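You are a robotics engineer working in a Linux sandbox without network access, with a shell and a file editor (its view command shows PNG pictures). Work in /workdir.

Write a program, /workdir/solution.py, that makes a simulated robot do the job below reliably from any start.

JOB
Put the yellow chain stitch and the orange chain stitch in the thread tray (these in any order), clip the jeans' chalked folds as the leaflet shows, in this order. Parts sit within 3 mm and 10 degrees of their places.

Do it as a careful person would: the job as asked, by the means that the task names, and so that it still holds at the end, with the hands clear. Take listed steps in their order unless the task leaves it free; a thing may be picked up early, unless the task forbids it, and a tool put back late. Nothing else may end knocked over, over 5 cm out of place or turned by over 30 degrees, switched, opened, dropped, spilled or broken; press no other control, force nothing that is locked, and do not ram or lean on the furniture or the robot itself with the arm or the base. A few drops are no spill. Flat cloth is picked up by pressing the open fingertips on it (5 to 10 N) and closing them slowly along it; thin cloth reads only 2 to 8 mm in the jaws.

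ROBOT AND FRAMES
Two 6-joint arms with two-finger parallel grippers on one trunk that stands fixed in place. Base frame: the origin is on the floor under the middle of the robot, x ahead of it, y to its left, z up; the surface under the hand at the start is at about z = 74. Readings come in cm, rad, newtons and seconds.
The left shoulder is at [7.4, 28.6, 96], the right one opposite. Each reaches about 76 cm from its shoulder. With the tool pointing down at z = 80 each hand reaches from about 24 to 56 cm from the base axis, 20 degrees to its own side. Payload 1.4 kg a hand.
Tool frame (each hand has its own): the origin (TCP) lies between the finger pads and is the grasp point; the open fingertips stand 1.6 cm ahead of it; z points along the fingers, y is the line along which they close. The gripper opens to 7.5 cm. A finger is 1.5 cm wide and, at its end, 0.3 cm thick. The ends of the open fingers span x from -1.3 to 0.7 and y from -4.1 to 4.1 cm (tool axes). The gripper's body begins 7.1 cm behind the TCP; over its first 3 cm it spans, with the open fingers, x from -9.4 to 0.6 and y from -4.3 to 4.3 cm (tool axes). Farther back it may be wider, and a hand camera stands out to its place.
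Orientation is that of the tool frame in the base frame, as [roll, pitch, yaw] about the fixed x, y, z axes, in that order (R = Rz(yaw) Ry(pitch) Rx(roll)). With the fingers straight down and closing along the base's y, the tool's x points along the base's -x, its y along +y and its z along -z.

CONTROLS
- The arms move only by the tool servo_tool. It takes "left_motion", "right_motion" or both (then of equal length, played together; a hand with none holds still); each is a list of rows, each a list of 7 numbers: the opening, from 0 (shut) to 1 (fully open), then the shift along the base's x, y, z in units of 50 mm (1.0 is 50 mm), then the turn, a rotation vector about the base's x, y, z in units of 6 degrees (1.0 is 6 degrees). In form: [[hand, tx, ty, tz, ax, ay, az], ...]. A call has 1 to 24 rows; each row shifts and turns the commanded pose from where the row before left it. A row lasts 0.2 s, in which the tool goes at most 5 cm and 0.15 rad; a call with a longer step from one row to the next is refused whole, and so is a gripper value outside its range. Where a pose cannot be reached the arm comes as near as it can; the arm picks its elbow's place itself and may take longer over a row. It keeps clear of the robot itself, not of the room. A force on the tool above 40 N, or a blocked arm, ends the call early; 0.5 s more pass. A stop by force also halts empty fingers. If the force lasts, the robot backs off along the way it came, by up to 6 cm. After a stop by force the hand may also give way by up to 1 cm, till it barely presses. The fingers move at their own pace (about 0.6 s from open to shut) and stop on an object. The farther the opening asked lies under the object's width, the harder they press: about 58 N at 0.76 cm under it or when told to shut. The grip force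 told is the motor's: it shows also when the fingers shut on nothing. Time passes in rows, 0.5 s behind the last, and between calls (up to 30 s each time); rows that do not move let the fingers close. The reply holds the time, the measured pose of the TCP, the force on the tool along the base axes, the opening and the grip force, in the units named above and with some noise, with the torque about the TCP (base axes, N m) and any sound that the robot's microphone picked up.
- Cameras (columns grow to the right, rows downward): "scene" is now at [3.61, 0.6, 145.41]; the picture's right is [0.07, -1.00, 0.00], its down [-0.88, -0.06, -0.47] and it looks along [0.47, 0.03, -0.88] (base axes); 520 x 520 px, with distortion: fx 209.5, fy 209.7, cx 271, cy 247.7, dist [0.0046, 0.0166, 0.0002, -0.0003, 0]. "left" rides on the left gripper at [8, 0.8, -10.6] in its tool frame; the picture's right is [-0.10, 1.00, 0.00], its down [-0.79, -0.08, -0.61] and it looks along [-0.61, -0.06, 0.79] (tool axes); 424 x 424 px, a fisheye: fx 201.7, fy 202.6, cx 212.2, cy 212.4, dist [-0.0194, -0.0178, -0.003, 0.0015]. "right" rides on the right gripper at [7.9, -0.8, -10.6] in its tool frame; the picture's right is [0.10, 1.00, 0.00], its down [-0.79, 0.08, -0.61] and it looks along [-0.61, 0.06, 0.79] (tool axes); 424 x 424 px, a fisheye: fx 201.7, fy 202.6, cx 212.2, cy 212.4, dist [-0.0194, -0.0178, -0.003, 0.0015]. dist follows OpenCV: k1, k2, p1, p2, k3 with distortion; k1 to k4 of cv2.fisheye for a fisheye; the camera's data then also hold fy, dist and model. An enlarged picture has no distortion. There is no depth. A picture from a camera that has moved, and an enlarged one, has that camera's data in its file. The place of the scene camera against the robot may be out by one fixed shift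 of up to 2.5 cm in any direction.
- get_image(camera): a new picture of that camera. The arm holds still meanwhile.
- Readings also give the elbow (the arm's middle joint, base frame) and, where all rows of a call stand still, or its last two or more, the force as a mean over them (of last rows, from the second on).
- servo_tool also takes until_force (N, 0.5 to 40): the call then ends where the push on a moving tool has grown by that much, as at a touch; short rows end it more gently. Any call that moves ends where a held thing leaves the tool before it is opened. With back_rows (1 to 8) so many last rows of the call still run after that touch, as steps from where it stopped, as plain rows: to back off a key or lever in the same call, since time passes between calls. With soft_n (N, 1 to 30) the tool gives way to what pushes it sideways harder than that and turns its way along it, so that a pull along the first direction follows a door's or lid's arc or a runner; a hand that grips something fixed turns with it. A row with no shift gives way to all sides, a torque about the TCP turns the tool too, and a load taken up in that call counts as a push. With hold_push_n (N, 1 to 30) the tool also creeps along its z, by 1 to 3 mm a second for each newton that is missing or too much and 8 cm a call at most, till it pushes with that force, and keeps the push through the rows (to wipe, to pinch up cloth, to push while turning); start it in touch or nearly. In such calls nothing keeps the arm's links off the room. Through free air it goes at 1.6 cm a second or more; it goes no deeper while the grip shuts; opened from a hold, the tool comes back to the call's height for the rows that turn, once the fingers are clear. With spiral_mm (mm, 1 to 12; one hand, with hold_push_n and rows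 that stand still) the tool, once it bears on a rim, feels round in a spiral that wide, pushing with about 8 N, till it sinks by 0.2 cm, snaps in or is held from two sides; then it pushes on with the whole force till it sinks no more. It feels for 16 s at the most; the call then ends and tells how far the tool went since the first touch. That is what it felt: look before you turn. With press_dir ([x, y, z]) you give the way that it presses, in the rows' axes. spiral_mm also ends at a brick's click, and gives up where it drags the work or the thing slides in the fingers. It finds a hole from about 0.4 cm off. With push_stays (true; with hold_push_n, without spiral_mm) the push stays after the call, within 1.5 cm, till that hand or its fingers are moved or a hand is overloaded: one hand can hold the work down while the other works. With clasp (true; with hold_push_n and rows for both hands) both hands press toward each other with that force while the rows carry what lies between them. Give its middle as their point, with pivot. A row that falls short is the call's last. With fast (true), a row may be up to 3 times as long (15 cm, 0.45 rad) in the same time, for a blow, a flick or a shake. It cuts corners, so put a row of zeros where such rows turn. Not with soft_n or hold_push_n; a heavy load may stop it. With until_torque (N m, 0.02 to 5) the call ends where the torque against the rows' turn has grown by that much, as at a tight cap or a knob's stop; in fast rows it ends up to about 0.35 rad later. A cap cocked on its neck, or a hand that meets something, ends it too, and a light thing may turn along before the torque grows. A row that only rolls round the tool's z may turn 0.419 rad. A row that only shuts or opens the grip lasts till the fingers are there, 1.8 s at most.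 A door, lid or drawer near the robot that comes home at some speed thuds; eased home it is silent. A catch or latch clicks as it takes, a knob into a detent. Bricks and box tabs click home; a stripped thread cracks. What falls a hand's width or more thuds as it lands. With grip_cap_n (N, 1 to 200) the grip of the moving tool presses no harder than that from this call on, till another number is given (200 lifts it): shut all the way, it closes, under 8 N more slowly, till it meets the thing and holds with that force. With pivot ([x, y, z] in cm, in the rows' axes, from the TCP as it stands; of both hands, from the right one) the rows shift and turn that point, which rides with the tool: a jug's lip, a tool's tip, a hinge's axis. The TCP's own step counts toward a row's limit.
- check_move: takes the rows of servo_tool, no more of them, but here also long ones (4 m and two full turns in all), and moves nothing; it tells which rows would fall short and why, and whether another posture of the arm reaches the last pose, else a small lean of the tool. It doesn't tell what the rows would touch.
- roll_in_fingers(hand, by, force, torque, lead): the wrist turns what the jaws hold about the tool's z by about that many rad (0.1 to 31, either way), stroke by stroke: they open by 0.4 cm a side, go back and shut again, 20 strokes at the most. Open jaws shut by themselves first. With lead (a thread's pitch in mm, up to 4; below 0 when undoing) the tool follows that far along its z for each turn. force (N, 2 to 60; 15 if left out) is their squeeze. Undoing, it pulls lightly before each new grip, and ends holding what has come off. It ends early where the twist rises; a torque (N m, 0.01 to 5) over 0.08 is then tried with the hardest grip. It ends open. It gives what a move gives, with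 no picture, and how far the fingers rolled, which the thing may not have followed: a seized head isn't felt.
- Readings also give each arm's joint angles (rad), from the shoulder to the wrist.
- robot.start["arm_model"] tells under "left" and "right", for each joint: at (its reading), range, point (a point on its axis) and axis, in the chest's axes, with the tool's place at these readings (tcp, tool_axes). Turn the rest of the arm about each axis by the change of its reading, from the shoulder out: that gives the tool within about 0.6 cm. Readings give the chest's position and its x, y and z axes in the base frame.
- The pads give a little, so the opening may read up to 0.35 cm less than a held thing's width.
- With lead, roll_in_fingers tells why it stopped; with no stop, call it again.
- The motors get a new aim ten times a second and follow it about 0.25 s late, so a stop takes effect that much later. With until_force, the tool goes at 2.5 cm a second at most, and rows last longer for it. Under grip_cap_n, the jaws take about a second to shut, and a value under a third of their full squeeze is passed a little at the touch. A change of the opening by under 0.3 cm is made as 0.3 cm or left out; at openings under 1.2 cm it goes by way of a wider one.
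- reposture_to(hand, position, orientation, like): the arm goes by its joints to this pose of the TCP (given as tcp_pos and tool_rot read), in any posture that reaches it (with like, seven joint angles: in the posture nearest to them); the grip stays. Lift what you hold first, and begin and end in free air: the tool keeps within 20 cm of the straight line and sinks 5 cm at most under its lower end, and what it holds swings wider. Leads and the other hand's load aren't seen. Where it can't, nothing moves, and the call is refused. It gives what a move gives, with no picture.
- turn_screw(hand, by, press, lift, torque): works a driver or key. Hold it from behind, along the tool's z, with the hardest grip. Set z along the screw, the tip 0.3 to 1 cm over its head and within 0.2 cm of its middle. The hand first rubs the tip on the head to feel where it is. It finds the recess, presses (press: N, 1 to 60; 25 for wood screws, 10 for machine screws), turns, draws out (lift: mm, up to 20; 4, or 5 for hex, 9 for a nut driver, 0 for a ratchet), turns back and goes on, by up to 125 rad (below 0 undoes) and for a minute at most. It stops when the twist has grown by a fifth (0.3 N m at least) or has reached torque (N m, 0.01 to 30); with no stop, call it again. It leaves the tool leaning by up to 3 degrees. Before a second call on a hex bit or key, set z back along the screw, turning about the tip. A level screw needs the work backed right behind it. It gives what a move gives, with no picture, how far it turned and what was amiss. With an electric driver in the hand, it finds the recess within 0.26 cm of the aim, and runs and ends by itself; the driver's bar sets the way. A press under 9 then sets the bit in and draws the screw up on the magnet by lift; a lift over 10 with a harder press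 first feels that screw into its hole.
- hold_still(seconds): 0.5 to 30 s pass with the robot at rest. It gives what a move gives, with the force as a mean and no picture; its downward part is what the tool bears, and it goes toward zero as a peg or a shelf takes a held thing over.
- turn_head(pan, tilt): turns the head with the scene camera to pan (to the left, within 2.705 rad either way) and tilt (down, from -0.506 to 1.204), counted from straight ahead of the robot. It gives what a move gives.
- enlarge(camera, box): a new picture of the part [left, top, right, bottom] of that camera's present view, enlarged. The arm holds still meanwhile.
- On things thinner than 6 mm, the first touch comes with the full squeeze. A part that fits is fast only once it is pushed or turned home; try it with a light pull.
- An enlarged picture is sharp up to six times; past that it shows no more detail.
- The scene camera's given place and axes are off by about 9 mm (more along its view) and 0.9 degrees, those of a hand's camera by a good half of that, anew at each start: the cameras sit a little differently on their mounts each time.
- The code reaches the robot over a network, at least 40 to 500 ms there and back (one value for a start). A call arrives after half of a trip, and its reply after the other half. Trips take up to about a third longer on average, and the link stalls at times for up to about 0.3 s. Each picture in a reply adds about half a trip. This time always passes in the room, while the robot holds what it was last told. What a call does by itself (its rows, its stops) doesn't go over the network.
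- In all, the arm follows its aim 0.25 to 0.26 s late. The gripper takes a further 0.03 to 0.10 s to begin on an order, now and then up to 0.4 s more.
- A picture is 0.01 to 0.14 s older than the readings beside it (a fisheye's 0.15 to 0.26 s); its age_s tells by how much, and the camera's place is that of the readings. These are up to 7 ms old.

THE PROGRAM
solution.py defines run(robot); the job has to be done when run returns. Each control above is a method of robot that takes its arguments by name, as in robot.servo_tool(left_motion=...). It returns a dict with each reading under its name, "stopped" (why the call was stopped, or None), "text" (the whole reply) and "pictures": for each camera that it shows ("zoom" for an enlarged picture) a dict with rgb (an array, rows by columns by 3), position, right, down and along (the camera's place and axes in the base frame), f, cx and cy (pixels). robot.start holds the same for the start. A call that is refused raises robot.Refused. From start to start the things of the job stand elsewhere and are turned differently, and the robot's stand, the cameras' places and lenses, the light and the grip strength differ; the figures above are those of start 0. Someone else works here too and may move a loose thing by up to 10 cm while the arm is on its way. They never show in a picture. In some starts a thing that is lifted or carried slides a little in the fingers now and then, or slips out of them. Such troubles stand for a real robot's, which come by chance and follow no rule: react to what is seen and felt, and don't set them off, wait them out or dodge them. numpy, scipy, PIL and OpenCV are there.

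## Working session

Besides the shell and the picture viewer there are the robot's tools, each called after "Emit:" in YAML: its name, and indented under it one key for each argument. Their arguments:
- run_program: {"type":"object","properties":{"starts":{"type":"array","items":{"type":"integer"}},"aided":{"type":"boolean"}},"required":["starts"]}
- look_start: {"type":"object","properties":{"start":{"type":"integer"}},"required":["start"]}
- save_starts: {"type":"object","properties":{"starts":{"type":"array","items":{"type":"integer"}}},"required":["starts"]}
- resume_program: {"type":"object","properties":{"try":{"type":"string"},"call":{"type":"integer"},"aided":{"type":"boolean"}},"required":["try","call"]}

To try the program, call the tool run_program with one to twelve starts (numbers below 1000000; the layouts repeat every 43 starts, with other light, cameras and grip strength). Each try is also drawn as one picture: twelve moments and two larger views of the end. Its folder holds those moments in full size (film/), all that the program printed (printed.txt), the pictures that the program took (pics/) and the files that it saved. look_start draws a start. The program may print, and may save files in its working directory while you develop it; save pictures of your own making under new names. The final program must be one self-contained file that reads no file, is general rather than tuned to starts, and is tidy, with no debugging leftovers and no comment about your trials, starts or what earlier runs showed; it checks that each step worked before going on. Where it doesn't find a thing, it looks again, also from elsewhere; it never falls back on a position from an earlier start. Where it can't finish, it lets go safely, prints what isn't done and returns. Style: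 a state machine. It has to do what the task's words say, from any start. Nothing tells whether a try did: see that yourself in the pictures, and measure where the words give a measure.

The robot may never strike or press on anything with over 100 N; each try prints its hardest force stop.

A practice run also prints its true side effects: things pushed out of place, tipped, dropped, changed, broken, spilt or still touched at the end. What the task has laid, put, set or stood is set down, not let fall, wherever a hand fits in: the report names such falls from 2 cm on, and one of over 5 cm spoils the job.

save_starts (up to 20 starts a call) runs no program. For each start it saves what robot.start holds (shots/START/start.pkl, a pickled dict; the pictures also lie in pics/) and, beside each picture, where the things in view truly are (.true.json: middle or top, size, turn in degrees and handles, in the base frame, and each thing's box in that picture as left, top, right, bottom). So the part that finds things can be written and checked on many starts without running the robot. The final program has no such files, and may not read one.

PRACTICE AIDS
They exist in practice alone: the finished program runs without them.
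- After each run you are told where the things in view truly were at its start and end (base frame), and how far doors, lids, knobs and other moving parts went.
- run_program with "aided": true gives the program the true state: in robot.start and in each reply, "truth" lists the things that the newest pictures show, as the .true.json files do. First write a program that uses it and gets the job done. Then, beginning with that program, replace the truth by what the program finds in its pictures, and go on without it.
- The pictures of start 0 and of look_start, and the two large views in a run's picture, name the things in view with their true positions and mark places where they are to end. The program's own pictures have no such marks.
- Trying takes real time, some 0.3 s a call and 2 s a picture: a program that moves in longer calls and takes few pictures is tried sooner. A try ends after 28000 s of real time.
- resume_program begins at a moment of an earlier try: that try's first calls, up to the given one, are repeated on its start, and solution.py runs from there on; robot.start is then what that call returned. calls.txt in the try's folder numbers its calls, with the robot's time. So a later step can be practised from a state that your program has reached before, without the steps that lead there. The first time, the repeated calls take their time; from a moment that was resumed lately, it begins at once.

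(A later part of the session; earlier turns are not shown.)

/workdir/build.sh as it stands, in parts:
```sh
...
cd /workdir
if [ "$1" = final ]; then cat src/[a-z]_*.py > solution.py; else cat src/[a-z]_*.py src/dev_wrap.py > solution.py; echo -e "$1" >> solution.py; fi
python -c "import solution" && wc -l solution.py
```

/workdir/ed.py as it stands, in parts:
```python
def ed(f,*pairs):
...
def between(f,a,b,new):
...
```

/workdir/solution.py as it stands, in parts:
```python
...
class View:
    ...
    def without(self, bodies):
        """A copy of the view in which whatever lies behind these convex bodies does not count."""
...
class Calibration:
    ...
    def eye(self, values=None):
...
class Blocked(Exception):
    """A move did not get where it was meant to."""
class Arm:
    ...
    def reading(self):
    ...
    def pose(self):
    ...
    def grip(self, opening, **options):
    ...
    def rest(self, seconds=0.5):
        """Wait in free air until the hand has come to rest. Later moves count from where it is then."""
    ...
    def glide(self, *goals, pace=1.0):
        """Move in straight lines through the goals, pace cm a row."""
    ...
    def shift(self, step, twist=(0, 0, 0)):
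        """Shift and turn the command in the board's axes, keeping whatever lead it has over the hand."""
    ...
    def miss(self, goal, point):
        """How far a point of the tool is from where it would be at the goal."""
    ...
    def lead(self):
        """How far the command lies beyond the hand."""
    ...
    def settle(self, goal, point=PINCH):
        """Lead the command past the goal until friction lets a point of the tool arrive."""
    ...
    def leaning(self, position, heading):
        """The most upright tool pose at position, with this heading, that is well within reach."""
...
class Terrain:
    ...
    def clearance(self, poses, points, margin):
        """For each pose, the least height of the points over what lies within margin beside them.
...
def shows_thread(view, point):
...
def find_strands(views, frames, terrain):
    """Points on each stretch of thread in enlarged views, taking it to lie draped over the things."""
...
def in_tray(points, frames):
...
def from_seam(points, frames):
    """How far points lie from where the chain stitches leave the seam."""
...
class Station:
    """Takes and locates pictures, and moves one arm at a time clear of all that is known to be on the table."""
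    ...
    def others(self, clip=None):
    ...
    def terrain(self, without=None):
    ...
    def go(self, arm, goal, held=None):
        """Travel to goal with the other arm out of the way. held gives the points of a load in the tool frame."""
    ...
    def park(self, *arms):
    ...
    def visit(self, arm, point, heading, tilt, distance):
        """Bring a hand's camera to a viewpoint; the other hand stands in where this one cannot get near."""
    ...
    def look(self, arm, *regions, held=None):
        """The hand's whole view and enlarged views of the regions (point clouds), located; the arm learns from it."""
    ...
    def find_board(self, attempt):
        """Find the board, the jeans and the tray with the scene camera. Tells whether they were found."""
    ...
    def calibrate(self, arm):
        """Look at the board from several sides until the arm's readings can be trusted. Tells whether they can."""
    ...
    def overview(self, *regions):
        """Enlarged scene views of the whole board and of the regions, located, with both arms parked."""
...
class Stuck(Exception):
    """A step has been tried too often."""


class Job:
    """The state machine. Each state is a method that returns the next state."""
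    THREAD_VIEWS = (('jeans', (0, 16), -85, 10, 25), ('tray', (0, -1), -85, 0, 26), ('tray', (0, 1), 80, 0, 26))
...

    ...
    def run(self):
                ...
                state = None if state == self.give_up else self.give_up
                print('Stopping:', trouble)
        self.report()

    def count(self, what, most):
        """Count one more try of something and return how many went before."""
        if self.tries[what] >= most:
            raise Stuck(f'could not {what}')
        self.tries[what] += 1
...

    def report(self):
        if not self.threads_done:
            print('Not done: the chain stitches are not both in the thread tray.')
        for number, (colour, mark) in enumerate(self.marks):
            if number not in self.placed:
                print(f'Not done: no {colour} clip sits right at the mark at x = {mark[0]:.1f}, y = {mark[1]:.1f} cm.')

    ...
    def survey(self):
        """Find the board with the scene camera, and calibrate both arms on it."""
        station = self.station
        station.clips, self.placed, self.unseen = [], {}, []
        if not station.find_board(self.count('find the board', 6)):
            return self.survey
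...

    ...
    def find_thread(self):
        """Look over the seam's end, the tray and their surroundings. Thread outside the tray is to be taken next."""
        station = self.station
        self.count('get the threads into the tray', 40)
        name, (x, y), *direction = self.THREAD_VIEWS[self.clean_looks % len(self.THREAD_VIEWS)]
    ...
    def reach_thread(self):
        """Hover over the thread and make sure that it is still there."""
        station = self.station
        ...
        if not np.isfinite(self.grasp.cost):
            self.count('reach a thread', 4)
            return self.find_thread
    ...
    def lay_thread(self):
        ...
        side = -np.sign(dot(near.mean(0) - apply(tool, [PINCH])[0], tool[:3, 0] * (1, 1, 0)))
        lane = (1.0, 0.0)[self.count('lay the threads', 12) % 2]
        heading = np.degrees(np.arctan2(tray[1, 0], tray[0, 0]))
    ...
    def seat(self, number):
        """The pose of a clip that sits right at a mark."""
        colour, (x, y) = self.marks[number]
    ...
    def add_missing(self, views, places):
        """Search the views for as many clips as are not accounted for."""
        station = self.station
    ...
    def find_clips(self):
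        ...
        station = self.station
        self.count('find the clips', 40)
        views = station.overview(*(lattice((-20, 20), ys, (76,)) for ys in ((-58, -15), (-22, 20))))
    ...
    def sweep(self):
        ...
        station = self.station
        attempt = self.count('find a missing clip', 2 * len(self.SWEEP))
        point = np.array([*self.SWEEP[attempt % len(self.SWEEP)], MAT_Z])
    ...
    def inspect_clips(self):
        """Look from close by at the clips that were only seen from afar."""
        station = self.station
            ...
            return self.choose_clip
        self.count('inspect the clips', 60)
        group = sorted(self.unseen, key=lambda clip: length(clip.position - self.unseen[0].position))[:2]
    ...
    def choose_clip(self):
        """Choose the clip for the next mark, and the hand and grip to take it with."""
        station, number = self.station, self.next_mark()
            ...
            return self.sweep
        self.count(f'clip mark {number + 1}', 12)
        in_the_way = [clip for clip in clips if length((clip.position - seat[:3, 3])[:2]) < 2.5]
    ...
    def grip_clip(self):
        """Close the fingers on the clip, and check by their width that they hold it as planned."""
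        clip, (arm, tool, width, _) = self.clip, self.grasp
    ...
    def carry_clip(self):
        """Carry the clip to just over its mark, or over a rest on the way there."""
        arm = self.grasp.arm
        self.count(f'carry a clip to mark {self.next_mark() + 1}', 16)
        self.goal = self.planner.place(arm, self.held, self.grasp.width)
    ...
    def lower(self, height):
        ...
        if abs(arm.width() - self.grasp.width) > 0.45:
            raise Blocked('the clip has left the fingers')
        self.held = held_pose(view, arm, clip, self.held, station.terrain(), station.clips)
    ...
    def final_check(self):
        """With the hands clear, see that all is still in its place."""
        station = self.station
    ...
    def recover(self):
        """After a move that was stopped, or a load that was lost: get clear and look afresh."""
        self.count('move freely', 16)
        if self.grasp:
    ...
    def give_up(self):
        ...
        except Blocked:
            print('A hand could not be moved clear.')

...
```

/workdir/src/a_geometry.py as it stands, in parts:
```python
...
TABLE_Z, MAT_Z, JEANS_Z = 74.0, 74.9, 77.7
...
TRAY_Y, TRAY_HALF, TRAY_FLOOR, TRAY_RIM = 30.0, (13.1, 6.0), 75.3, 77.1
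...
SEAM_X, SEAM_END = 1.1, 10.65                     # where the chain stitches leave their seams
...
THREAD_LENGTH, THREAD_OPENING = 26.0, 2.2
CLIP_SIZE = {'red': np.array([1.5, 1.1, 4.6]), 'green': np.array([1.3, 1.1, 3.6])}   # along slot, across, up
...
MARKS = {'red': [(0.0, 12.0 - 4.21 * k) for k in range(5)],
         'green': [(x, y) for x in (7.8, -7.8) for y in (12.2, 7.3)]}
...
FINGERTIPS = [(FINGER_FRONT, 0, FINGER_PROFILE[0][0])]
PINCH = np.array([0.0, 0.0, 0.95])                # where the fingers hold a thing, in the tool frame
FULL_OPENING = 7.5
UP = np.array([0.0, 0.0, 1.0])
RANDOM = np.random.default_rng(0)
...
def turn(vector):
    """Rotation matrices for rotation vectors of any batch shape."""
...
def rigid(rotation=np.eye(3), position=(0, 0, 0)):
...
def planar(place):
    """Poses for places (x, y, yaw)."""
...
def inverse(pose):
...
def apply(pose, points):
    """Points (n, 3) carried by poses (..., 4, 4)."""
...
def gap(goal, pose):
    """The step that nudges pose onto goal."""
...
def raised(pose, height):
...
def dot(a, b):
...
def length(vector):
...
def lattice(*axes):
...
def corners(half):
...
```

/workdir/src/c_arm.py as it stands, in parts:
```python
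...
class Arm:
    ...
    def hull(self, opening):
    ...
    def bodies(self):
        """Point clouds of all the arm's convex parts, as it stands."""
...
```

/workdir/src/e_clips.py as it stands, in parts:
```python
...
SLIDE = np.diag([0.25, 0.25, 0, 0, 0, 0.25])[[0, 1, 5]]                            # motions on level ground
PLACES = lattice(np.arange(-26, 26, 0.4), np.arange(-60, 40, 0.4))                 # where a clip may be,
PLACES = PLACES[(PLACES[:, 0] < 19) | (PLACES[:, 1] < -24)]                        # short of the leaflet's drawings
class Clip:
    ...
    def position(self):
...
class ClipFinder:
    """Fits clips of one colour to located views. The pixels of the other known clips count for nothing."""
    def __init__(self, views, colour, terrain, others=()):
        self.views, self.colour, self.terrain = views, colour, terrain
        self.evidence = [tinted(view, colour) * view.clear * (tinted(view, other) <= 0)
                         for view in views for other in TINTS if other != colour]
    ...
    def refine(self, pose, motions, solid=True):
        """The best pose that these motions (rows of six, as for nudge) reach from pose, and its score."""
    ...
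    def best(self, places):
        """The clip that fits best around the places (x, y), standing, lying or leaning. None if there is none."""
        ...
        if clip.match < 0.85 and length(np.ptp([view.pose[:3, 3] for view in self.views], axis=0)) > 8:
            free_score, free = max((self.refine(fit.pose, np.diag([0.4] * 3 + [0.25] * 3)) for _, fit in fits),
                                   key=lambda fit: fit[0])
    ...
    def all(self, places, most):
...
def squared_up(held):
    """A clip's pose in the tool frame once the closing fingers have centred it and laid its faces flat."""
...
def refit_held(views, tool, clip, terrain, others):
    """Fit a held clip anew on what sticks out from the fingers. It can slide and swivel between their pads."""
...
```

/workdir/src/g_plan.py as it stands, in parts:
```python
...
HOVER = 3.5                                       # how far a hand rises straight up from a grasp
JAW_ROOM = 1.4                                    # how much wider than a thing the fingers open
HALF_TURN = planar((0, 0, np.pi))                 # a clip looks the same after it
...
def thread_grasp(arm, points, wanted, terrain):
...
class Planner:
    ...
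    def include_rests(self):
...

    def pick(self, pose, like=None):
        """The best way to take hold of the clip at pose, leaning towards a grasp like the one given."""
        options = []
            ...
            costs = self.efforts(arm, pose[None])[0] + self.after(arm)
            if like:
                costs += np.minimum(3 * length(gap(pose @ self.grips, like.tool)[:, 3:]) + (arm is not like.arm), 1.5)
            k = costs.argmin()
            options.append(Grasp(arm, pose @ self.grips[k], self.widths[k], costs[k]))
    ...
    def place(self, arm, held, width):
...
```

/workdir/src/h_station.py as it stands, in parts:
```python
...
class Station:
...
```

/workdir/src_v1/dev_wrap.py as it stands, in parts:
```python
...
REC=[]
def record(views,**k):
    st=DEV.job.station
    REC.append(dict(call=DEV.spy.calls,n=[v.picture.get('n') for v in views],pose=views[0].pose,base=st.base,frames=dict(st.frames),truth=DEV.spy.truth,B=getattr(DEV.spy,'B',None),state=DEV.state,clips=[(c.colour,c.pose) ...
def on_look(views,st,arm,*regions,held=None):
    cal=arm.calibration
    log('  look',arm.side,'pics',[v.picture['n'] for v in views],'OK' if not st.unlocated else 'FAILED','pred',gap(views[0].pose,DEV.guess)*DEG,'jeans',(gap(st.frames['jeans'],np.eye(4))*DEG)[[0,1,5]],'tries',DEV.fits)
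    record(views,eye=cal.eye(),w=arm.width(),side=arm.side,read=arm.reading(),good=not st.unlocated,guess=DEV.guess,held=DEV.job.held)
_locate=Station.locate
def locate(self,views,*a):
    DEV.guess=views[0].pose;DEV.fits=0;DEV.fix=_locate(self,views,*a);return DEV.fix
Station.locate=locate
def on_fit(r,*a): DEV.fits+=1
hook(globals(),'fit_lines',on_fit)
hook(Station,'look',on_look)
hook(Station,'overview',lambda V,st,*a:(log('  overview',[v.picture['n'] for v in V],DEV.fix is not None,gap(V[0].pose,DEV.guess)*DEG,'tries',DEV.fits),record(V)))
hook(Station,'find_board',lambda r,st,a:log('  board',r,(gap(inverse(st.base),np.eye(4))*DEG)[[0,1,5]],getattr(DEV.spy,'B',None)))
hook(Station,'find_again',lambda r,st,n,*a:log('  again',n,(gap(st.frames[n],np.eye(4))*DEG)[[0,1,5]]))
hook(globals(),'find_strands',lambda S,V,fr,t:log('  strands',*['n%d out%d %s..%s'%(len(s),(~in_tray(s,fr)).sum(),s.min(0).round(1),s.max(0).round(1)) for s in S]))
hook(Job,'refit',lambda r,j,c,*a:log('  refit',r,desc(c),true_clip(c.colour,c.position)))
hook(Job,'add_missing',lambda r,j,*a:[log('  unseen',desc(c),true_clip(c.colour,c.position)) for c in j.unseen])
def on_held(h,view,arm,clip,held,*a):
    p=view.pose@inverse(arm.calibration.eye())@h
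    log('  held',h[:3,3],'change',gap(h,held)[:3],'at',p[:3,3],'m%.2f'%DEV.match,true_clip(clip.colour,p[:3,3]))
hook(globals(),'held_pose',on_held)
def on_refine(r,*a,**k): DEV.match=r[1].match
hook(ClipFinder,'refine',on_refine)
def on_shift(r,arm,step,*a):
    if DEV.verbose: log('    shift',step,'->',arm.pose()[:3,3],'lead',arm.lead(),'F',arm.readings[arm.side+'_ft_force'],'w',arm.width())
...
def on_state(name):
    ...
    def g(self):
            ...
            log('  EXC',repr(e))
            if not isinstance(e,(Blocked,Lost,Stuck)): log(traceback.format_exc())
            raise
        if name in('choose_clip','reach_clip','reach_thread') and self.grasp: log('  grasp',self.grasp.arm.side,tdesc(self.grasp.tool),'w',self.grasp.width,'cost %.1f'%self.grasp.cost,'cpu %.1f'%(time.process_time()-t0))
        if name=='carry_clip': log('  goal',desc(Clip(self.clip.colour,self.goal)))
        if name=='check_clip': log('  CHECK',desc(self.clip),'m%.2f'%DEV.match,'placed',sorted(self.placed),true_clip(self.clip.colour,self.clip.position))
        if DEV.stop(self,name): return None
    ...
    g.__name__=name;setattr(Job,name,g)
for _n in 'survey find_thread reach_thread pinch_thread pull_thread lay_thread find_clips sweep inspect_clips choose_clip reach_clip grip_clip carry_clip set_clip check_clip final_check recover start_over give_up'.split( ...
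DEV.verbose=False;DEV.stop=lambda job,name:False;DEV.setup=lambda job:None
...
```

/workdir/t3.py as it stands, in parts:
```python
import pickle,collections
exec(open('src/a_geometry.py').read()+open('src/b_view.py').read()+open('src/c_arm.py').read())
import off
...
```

```bash
cd /workdir && cat > src/i_job.py <<'E'


# ---------------------------------------------------------------- the job

class Stuck(Exception):
    """A step has been tried too often."""


class Job:
    """The state machine. Each state is a method that returns the next state."""
    THREAD_VIEWS = ((False, (0, 16), -85, 10, 25), (True, (0, -1), -85, 0, 26), (True, (0, 1), 80, 0, 26))
    SWEEP = ((0, -28), (-10, -38), (10, -38), (-12, -20), (12, -20), (0, -48), (0, -8), (0, 8), (0, 24), (-18, 0))

    def __init__(self, robot):
        self.station = Station(robot)
        self.tries = Counter()
        self.clean_looks = 0                      # views in a row that showed no thread outside the tray
        self.filled_tray = None                   # where the tray was when the threads were seen in it
        self.marks = [(colour, mark) for colour, marks in MARKS.items() for mark in marks]
        self.placed = {}                          # the clips that were seen to sit right, by their mark's number
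        self.unseen = []                          # the clips that have not been seen from close by yet
        self.grasp = self.strand = self.clip = self.planner = self.held = self.goal = None
        self.holding = None                       # 'thread' or 'clip' while a hand holds one

    def run(self):
        state = self.survey
        while state:
            try:
                state = state()
            except Blocked:
                state = self.recover
            except (Stuck, self.station.robot.Refused) as trouble:
                state = None if state == self.give_up else self.give_up
                print('Stopping:', trouble)
        self.report()

    def count(self, what, most):
        """Count one more try of something and return how many went before."""
        if self.tries[what] >= most:
            raise Stuck(f'could not {what}')
        self.tries[what] += 1
        return self.tries[what] - 1

    def threads_done(self):
        return self.filled_tray is self.station.tray

    def report(self):
        if not self.threads_done():
            print('Not done: the chain stitches are not both in the thread tray.')
        for number, (colour, mark) in enumerate(self.marks):
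            if number not in self.placed:
                print(f'Not done: no {colour} clip sits right at the mark at x = {mark[0]:.1f}, y = {mark[1]:.1f} cm.')

    # ---- getting started

    def survey(self):
        """Find the board with the scene camera, and calibrate both arms on it."""
        station = self.station
        station.clips, self.placed, self.unseen = [], {}, []
        if not station.find_board(self.count('find the board', 8)):
            return self.survey
        if not all(station.calibrate(arm) for arm in (station.right, station.left)):
            return self.survey
        return self.find_thread

    # ---- the threads

    def find_thread(self):
        """Look over the seam's end, the tray and their surroundings. Thread outside the tray is to be taken next."""
        station = self.station
        self.count('get the threads into the tray', 40)
        if station.unlocated > 3:
            return self.survey
        at_tray, (x, y), *direction = self.THREAD_VIEWS[self.clean_looks]
        middle = apply(station.tray if at_tray else np.eye(4), [(x, y, MAT_Z)])[0]
        arm = station.visit(station.left, middle, *direction)
        whole, *views = station.look(arm, *(middle + corners((9, 9, 0)) + (x, 0, 0) for x in (-7.5, 7.5)))
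        station.find_tray(whole)
        strands = find_strands([view.without([clip.corners(0.3) for clip in station.clips]) for view in views],
                               station.terrain())
        stray = [strand for strand in strands if (~in_tray(strand, station.tray)).sum() > 1]
        if stray:
            self.strand, self.clean_looks = min(stray, key=lambda strand: from_seam(strand).min()), 0
            return self.reach_thread
        self.clean_looks = (self.clean_looks + 1) % len(self.THREAD_VIEWS)
        if self.clean_looks:
            return self.find_thread
        self.filled_tray = station.tray
        return self.find_clips

    def is_sewn(self):
        return from_seam(self.strand).min() < 3.5

    def reach_thread(self):
        """Hover over the thread and make sure that it is still there."""
        station, strand, arm = self.station, self.strand, self.station.left
        wanted = from_seam(strand) > from_seam(strand).max() - 3 if self.is_sewn() else ~in_tray(strand, station.tray)
        self.grasp = thread_grasp(arm, strand, wanted, station.terrain())
        if not np.isfinite(self.grasp.cost):
            self.count('reach a thread', 4)
            return self.find_thread
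        arm.opening = THREAD_OPENING
        station.go(arm, raised(self.grasp.tool, HOVER))
        pinch = strand[length(strand - apply(self.grasp.tool, [PINCH])).argmin()]
        view = station.look(arm, pinch + corners((3, 3, 0)))[1]
        return self.pinch_thread if shows_thread(view, pinch) else self.find_thread

    def pinch_thread(self):
        arm, tool = self.grasp.arm, self.grasp.tool
        arm.glide(tool, pace=0.7)
        arm.settle(tool)
        if self.station.terrain().clearance(tool, FINGERTIPS, 0) < 0.3:
            arm.shift(-0.6 * UP)                  # the fingertips must bear on the ground to get under a thread
        arm.grip(0, grip_cap_n=200)
        self.holding = 'thread'
        return self.pull_thread if self.is_sewn() else self.lift_thread

    def pull_thread(self):
        """Draw the thread out along its seam."""
        arm, tool = self.grasp.arm, self.grasp.tool
        end = np.array([0, SEAM_END + THREAD_LENGTH + 2.3, 80.5])
        start = np.r_[tool[:2, 3], end[2]]
        heading = np.degrees(np.arctan2(-tool[1, 0], -tool[0, 0]))
        arm.glide(rigid(tool[:3, :3], start + 2 * (end - start) / length(end - start)), arm.leaning(end, heading), pace=0.8)
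        return self.lift_thread

    def laying_path(self):
        """Tool poses from high over one end of the tray to low over the other, with the thread trailing behind."""
        arm, tool, tray = self.grasp.arm, self.grasp.tool, self.station.tray
        near = self.strand[length(self.strand - tool[:3, 3]) < 5]
        side = -np.sign(dot(near.mean(0) - apply(tool, [PINCH])[0], tool[:3, 0] * (1, 1, 0)))
        lane = self.tries['lay the threads'] % 2
        profile = ((5.5, 102), (5.5, 96), (1.5, 88), (-4, 81), (-8.5, 78.2), (-8.5, TRAY_FLOOR + 2))
        return [arm.leaning(point, np.degrees(np.arctan2(tray[1, 0], tray[0, 0])))
                for point in apply(tray, [(side * x, lane, z) for x, z in profile])]

    def lift_thread(self):
        """Lift the thread until it hangs still over the tray, and make sure that the tray is still there."""
        station, arm, tray = self.station, self.grasp.arm, self.station.tray
        self.count('lay the threads', 16)
        top = self.laying_path()[0]
        arm.glide(raised(arm.pose(), min(6, top[2, 3] - arm.pose()[2, 3])), top, pace=1.2)
        arm.rest(4.0)
        station.find_tray(station.look(arm)[0])
        return self.lay_thread if station.tray is tray else self.lift_thread

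    def lay_thread(self):
        arm, path = self.grasp.arm, self.laying_path()
        arm.glide(*path[1:], pace=0.7)
        arm.grip(THREAD_OPENING + 1)
        self.holding = None
        arm.glide(raised(path[-1], 6))
        return self.find_thread

    # ---- finding the clips

    def next_mark(self):
        return next((number for number in range(len(self.marks)) if number not in self.placed), None)

    def seat(self, number):
        """The pose of a clip that sits right at a mark."""
        colour, (x, y) = self.marks[number]
        return rigid(turn(UP * np.pi / 2), (x, y, JEANS_Z + CLIP_SIZE[colour][2] / 2))

    def loose(self, colour):
        return [clip for clip in self.station.clips if clip.colour == colour and clip not in self.placed.values()]

    def finder(self, views, clip):
        return ClipFinder(views, clip.colour, self.station.terrain(), self.station.others(clip))

    def forget(self, clip):
        self.station.clips = self.station.others(clip)
        self.unseen = [other for other in self.unseen if other is not clip]
        self.placed = {number: other for number, other in self.placed.items() if other is not clip}

    def add_missing(self, views):
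        """Search the views for as many clips as are not accounted for."""
        station = self.station
        for colour, marks in MARKS.items():
            missing = len(marks) - sum(clip.colour == colour for clip in station.clips)
            found = ClipFinder(views, colour, station.terrain(), station.clips).all(PLACES, missing) if missing else []
            station.clips += found
            self.unseen += found

    def find_clips(self):
        """Bring the list of clips up to date from the scene camera."""
        station = self.station
        self.count('find the clips', 40)
        station.overview()
        for clip in list(station.clips):
            if self.finder(station.overviews, clip).refine(clip.pose, SLIDE * 0.3)[1].match < 0.5:
                self.forget(clip)
        self.add_missing(station.overviews)
        return self.inspect_clips

    def sweep(self):
        """Search one more part of the table for a missing clip, with a hand's camera."""
        station = self.station
        attempt = self.count('find a missing clip', 2 * len(self.SWEEP))
        point = np.array([*self.SWEEP[attempt % len(self.SWEEP)], MAT_Z])
        arm = station.visit(station.right if point[1] < 5 else station.left, point, (-20, 40)[attempt >= len(self.SWEEP)], 15, 28)
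        self.add_missing(station.look(arm, point + corners((13, 13, 0)))[1:])
        return self.inspect_clips

    def inspect_clips(self):
        """Look from close by at the clips that were only seen from afar."""
        station = self.station
        if not self.unseen:
            return self.choose_clip
        self.count('inspect the clips', 60)
        group = sorted(self.unseen, key=lambda clip: length(clip.position - self.unseen[0].position))[:2]
        group = [clip for clip in group if length(clip.position - group[0].position) < 7]
        middle = np.mean([clip.position for clip in group], 0)
        arm = station.visit(station.right if middle[1] < 5 else station.left, middle, 30, 15, 20)
        views = station.look(arm, *(clip.position + corners((3.5, 3.5, 1)) for clip in group))
        for clip, view in zip(group, views[1:]):
            places = clip.position[:2] + lattice(*[np.linspace(-2, 2, 11)] * 2)
            found = self.finder([view], clip).best(places)
            if found and length(found.position - clip.position) > 0.3 or found and found.match < 0.85:
                both = self.finder([view, *station.overviews], clip).best(places)
                found = both if both and both.match > 0.75 else found
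            if found:
                clip.pose = found.pose
                self.unseen.remove(clip)
            else:
                self.forget(clip)
        return self.inspect_clips

    # ---- placing a clip

    def choose_clip(self):
        """Choose the clip for the next mark, and the hand and grip to take it with."""
        station, number = self.station, self.next_mark()
        if station.unlocated > 5:
            return self.survey
        if not self.threads_done():
            return self.find_thread
        if number is None:
            return self.final_check
        seat, clips = self.seat(number), self.loose(self.marks[number][0])
        if not clips:
            return self.sweep if self.count('look for a missing clip', 60) % 3 else self.find_clips
        self.count(f'clip mark {number + 1}', 12)
        in_the_way = [clip for clip in clips if length((clip.position - seat[:3, 3])[:2]) < 2.5]
        planners = {clip: Planner(station.arms, clip, seat, station.terrain(clip))
                    for clip in in_the_way or ([self.clip] if self.clip in clips else clips)}
        grasps = {clip: planner.pick(clip.pose) for clip, planner in planners.items()}
        if min(grasp.cost for grasp in grasps.values()) > 6:
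            for clip, planner in planners.items():
                planner.include_rests()
                grasps[clip] = planner.pick(clip.pose)
        self.clip = min(grasps, key=lambda clip: grasps[clip].cost)
        self.grasp, self.planner = grasps[self.clip], planners[self.clip]
        if np.isfinite(self.grasp.cost):
            return self.reach_clip
        for clip in planners:
            self.forget(clip)
        return self.find_clips

    def reach_clip(self):
        """Hover over the clip and make sure that it is still there."""
        station, clip, (arm, tool, width, _) = self.station, self.clip, self.grasp
        arm.opening = width + JAW_ROOM
        station.go(arm, raised(tool, HOVER))
        view = station.look(arm, clip.position + corners((3, 3, 1)))[1]
        found = self.finder([view], clip).refine(clip.pose, SLIDE)[1]
        step = gap(found.pose, clip.pose)
        if found.match < 0.55 or length(step[3:]) > 0.3:
            self.forget(clip)
            return self.find_clips
        if length(step[:3]) > 0.3:
            self.grasp, clip.pose = self.grasp._replace(tool=found.pose @ inverse(clip.pose) @ tool), found.pose
        return self.grip_clip

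    def grip_clip(self):
        """Close the fingers on the clip, and check by their width that they hold it as planned."""
        clip, (arm, tool, width, _) = self.clip, self.grasp
        arm.glide(raised(tool, HOVER), tool, pace=0.8)
        arm.settle(tool)
        arm.grip(0, grip_cap_n=30)
        self.forget(clip)
        held, felt, other_width = inverse(arm.pose()) @ clip.pose, arm.width() + PAD_GIVE, clip.size[:2].sum() - width
        if width < 2 and abs(felt - width) > abs(felt - other_width) + 0.06:
            held, width = held @ planar((0, 0, np.pi / 2)), other_width
        if abs(felt - width) > 0.28:
            return self.let_go
        self.held, self.grasp, self.holding = squared_up(held), self.grasp._replace(width=width), 'clip'
        return self.carry_clip

    def load(self):
        return apply(self.held, corners(self.clip.size / 2))

    def carry_clip(self):
        """Carry the clip to just over its mark, or over a rest on the way there."""
        arm = self.grasp.arm
        self.count(f'carry a clip to mark {self.next_mark() + 1}', 20)
        self.goal = self.planner.place(arm, self.held, self.grasp.width)
        if self.goal is None:
            return self.let_go
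        sunk = -self.station.terrain().clearance(self.goal, lattice(*np.linspace(-0.5, 0.5, 3) * self.clip.size[:, None]), 0.25)
        self.station.go(arm, raised(self.goal @ inverse(self.held), 0.6 + max(sunk, 0.4)), self.load())
        return self.feed_clip

    def sight_load(self):
        """See exactly where the hand is and how the clip sits in it. Tells whether it sits about as it did."""
        station, arm, clip = self.station, self.grasp.arm, self.clip
        clip.pose = arm.pose() @ self.held
        region = clip.position + corners((2.5, 2.5, 2))
        views = [station.look(arm, region, held=clip)[1], station.look_past(arm, region)]
        if not self.has_clip():
            raise Blocked('the clip has left the fingers')
        clip.pose = arm.pose() @ self.held
        found = refit_held(views, arm.pose(), clip, station.terrain(), station.clips)
        self.held, slip = inverse(arm.pose()) @ found.pose, gap(found.pose, clip.pose)
        return length(slip[:3]) < 0.7 and length(slip[3:]) < 0.2

    def has_clip(self):
        return self.holding == 'clip' and self.grasp.arm.width() > 0.6

    def lower(self, height):
        """Bring the clip down to height over its goal. Tells whether it got there, rather than being held up."""
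        arm, tool = self.grasp.arm, raised(self.goal @ inverse(self.held), height)
        foot = apply(inverse(tool), [(*self.goal[:2, 3], JEANS_Z + height)])[0]
        if length(arm.miss(tool, foot)[:2]) > 0.25 or length(gap(tool, arm.pose())[3:]) > 0.05:
            arm.settle(raised(tool, -arm.miss(tool, foot)[2]), foot)
        for _ in range(10):
            x, y, z = arm.miss(tool, foot)
            if z > -0.12 or arm.lead()[2] < -1.0:
                break
            arm.shift(np.array([0.8 * x, 0.8 * y, max(z, -0.6 if height else -0.35)]))
        return z > -0.4

    def feed_clip(self):
        """Lower the clip until its jaws are over the fold."""
        if self.sight_load() and self.lower(0.6):
            return self.set_clip
        self.grasp.arm.glide(raised(self.grasp.arm.pose(), 2))
        return self.carry_clip

    def at_mark(self):
        return length(self.goal[:3, 3] - self.seat(self.next_mark())[:3, 3]) < 0.5

    def set_clip(self):
        """Aim once more and set the clip down. At a mark it is pressed home."""
        arm = self.grasp.arm
        if not self.sight_load():
            return self.carry_clip
        self.lower(0)
        for _ in range(4 if self.at_mark() else 1):
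            if arm.lead()[2] > -0.8:
                arm.shift(-UP * (0.9 if self.at_mark() else 0.3))
        arm.shift(-0.7 * arm.lead()[2] * UP)
        return self.release_clip

    def release_clip(self):
        arm, clip = self.grasp.arm, self.clip
        arm.grip(self.grasp.width + JAW_ROOM)
        self.holding, clip.pose = None, self.goal
        self.station.clips.append(clip)
        arm.glide(raised(arm.pose(), HOVER + 1), pace=0.8)
        return self.check_clip

    def sits_right(self, pose, number, tolerance):
        seat = self.seat(number)
        error = min((gap(pose, place) for place in (seat, seat @ HALF_TURN)), key=lambda step: length(step[3:]))
        return (np.abs(error[:3]) < (0.3, tolerance, 0.3)).all() and length(error[3:]) < 0.13

    def check_clip(self):
        """See the clip with the hand's camera and the scene's. It counts as placed only if it sits right at its mark."""
        station, clip, number = self.station, self.clip, self.next_mark()
        views = station.look(self.grasp.arm, clip.position + corners((2.5, 2.5, 2)))[1:]
        station.overview()
        found = self.finder(views + station.overviews, clip).refine(clip.pose, ANY_WAY * 0.3)[1]
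        if found.match < 0.7:
            self.forget(clip)
            return self.find_clips
        clip.pose = found.pose
        if self.sits_right(clip.pose, number, 0.15 if self.tries[f'clip mark {number + 1}'] < 5 else 0.24):
            self.placed[number] = clip
        return self.choose_clip

    # ---- ending, and getting out of trouble

    def final_check(self):
        """With the hands clear, see that all is still in its place."""
        station = self.station
        station.overview()
        for number, clip in list(self.placed.items()):
            found = self.finder(station.overviews, clip).refine(clip.pose, SLIDE[1:2])[1]
            if found.match < 0.55 or not self.sits_right(found.pose, number, 0.28):
                self.forget(clip)
        return None if self.next_mark() is None and self.threads_done() else self.find_clips

    def put_down(self):
        """Lower whatever the hand holds onto what lies under it, open the fingers and rise."""
        arm = self.grasp.arm
        if self.holding == 'thread' or self.has_clip():
            points = np.vstack([arm.hull(arm.width() + JAW_ROOM), *([self.load()] if self.has_clip() else [])])
            arm.glide(raised(arm.pose(), min(0, 0.1 - self.station.terrain().clearance(arm.pose(), points, 0))))
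        if arm.opening == 0:
            arm.grip(min(arm.width() + JAW_ROOM, FULL_OPENING))
        self.holding = None
        arm.glide(raised(arm.pose(), HOVER + 1))

    def let_go(self):
        self.put_down()
        return self.find_clips if self.threads_done() else self.find_thread

    def recover(self):
        """After a move that was stopped, or a load that was lost: get clear, then go on or look afresh."""
        self.count('move freely', 20)
        if self.has_clip():
            self.grasp.arm.glide(raised(self.grasp.arm.pose(), 2))
            return self.carry_clip
        if self.holding == 'thread':
            return self.lift_thread
        return self.let_go if self.grasp and not self.grasp.arm.parked else self.survey

    def give_up(self):
        try:
            if self.holding:
                self.put_down()
            self.station.park(*self.station.arms)
        except Blocked:
            print('A hand could not be moved clear.')


def run(robot):
    Job(robot).run()
E
python - <<'E'
from ed import *
ed('a_geometry.py',"FULL_OPENING = 7.5\n","FULL_OPENING, PAD_GIVE = 7.5, 0.06\n")
ed('e_clips.py',"PLACES = lattice(np.arange(-26, 26, 0.4), np.arange(-60, 40, 0.4)) ","ANY_WAY = np.diag([0.5, 0.5, 0.5, 0.25, 0.25, 0.25])\nPLACES = lattice(np.arange(-26, 26, 0.4), np.arange(-62, 46, 0.4)) ","np.diag([0.4] * 3 + [0.25] * 3)","ANY_WAY",
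"""        self.views, self.colour, self.terrain = views, colour, terrain
""","""        self.views, self.colour, self.terrain = views, colour, terrain
""")
ed('g_plan.py','''    def pick(self, pose, like=None):
        """The best way to take hold of the clip at pose, leaning towards a grasp like the one given."""''','''    def pick(self, pose):
        """The best way to take hold of the clip at pose."""''','''            if like:
                costs += np.minimum(3 * length(gap(pose @ self.grips, like.tool)[:, 3:]) + (arm is not like.arm), 1.5)
''','')
between('dev_wrap.py',"REC=[]","def on_refine",'''REC=[]
def record(views,**k):
    st=DEV.job.station
    REC.append(dict(call=DEV.spy.calls,n=[v.picture.get('n') for v in views],pose=views[0].pose,tray=st.tray,truth=DEV.spy.truth,B=getattr(DEV.spy,'B',None),state=DEV.state,clips=[(c.colour,c.pose) for c in st.clips],**k));pickle.dump(REC,open('log.pkl','wb'))
def on_look(views,st,arm,*regions,held=None):
    cal=arm.calibration
    log('  look',arm.side,'pics',[v.picture['n'] for v in views],'OK' if not st.unlocated else 'FAILED','pred',gap(views[0].pose,DEV.guess)*DEG,'tries',DEV.fits)
    record(views,eye=cal.eye(),w=arm.width(),side=arm.side,read=arm.reading(),good=not st.unlocated,guess=DEV.guess,held=DEV.job.held,tool=arm.pose(),cal=(cal.values,cal.stand))
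_locate=Station.locate
def locate(self,views,*a):
    DEV.guess=views[0].pose;DEV.fits=0;DEV.fix=_locate(self,views,*a);return DEV.fix
Station.locate=locate
def on_fit(r,*a): DEV.fits+=1
hook(globals(),'fit_lines',on_fit)
hook(Station,'look',on_look)
hook(Station,'look_past',lambda v,st,arm,p:record([v],bodies=arm.bodies(),held=DEV.job.held,tool=arm.pose(),colour=DEV.job.clip.colour,goal=DEV.job.goal))
hook(Station,'overview',lambda r,st:(log('  overview',[v.picture['n'] for v in st.overviews]),record(st.overviews)))
hook(Station,'find_board',lambda r,st,a:log('  board',r,'tries',getattr(DEV,'fits',0),getattr(DEV.spy,'B',None),'scene at',st.scene.pose[:3,3]))
def on_tray(r,st,v):
    if st.tray is not DEV.tray: log('  tray',(gap(st.tray,np.eye(4))*DEG)[[0,1,5]]);DEV.tray=st.tray
DEV.tray=None
hook(Station,'find_tray',on_tray)
hook(globals(),'find_strands',lambda S,V,t:log('  strands',*['n%d out%d %s..%s'%(len(s),(~in_tray(s,DEV.job.station.tray)).sum(),s.min(0).round(1),s.max(0).round(1)) for s in S]))
hook(ClipFinder,'best',lambda c,f,p:DEV.state=='inspect_clips' and log('  best',len(f.views),c and desc(c),c and true_clip(c.colour,c.position)))
hook(Job,'add_missing',lambda r,j,*a:[log('  unseen',desc(c),true_clip(c.colour,c.position)) for c in j.unseen])
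hook(globals(),'refit_held',lambda c,V,tool,clip,*a:log('  held',(inverse(tool)@c.pose)[:3,3],'change',(gap(c.pose,clip.pose)*DEG).round(2),desc(c),true_clip(c.colour,c.position)))
''')
ed('dev_wrap.py',"def on_refine(r,*a,**k): DEV.match=r[1].match","def on_refine(r,*a,**k): DEV.match=r[1].match;DEV.found=r[1]","(Blocked,Lost,Stuck)","(Blocked,Stuck)",
"pull_thread lay_thread","pull_thread lift_thread lay_thread","carry_clip set_clip check_clip final_check recover start_over give_up","carry_clip feed_clip set_clip release_clip check_clip final_check let_go recover give_up",
"if name in('choose_clip','reach_clip','reach_thread') and self.grasp:","if name=='reach_clip': log('  hover',desc(DEV.found),true_clip(self.clip.colour,self.clip.position))\n        if name in('choose_clip','reach_thread') and self.grasp:",
"if name=='carry_clip': log","if name=='carry_clip' and self.goal is not None: log","desc(self.clip),'m%.2f'%DEV.match,'placed',sorted(self.placed)","desc(DEV.found),'placed',len(self.placed)")
E
cat > /tmp/x.py <<'E'
DEV.stop=lambda j,n:j.tries['get the threads into the tray']>14 or DEV.spy.calls>1000
hook(Job,'set_clip',lambda r,j:j.station.look_past(j.grasp.arm,j.goal[:3,3]+corners((2.5,2.5,2))))
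E
./build.sh "$(cat /tmp/x.py)"; python -m pyflakes solution.py 2>&1 | head
```

```text
1789 solution.py
python3.13: No module named pyflakes
```

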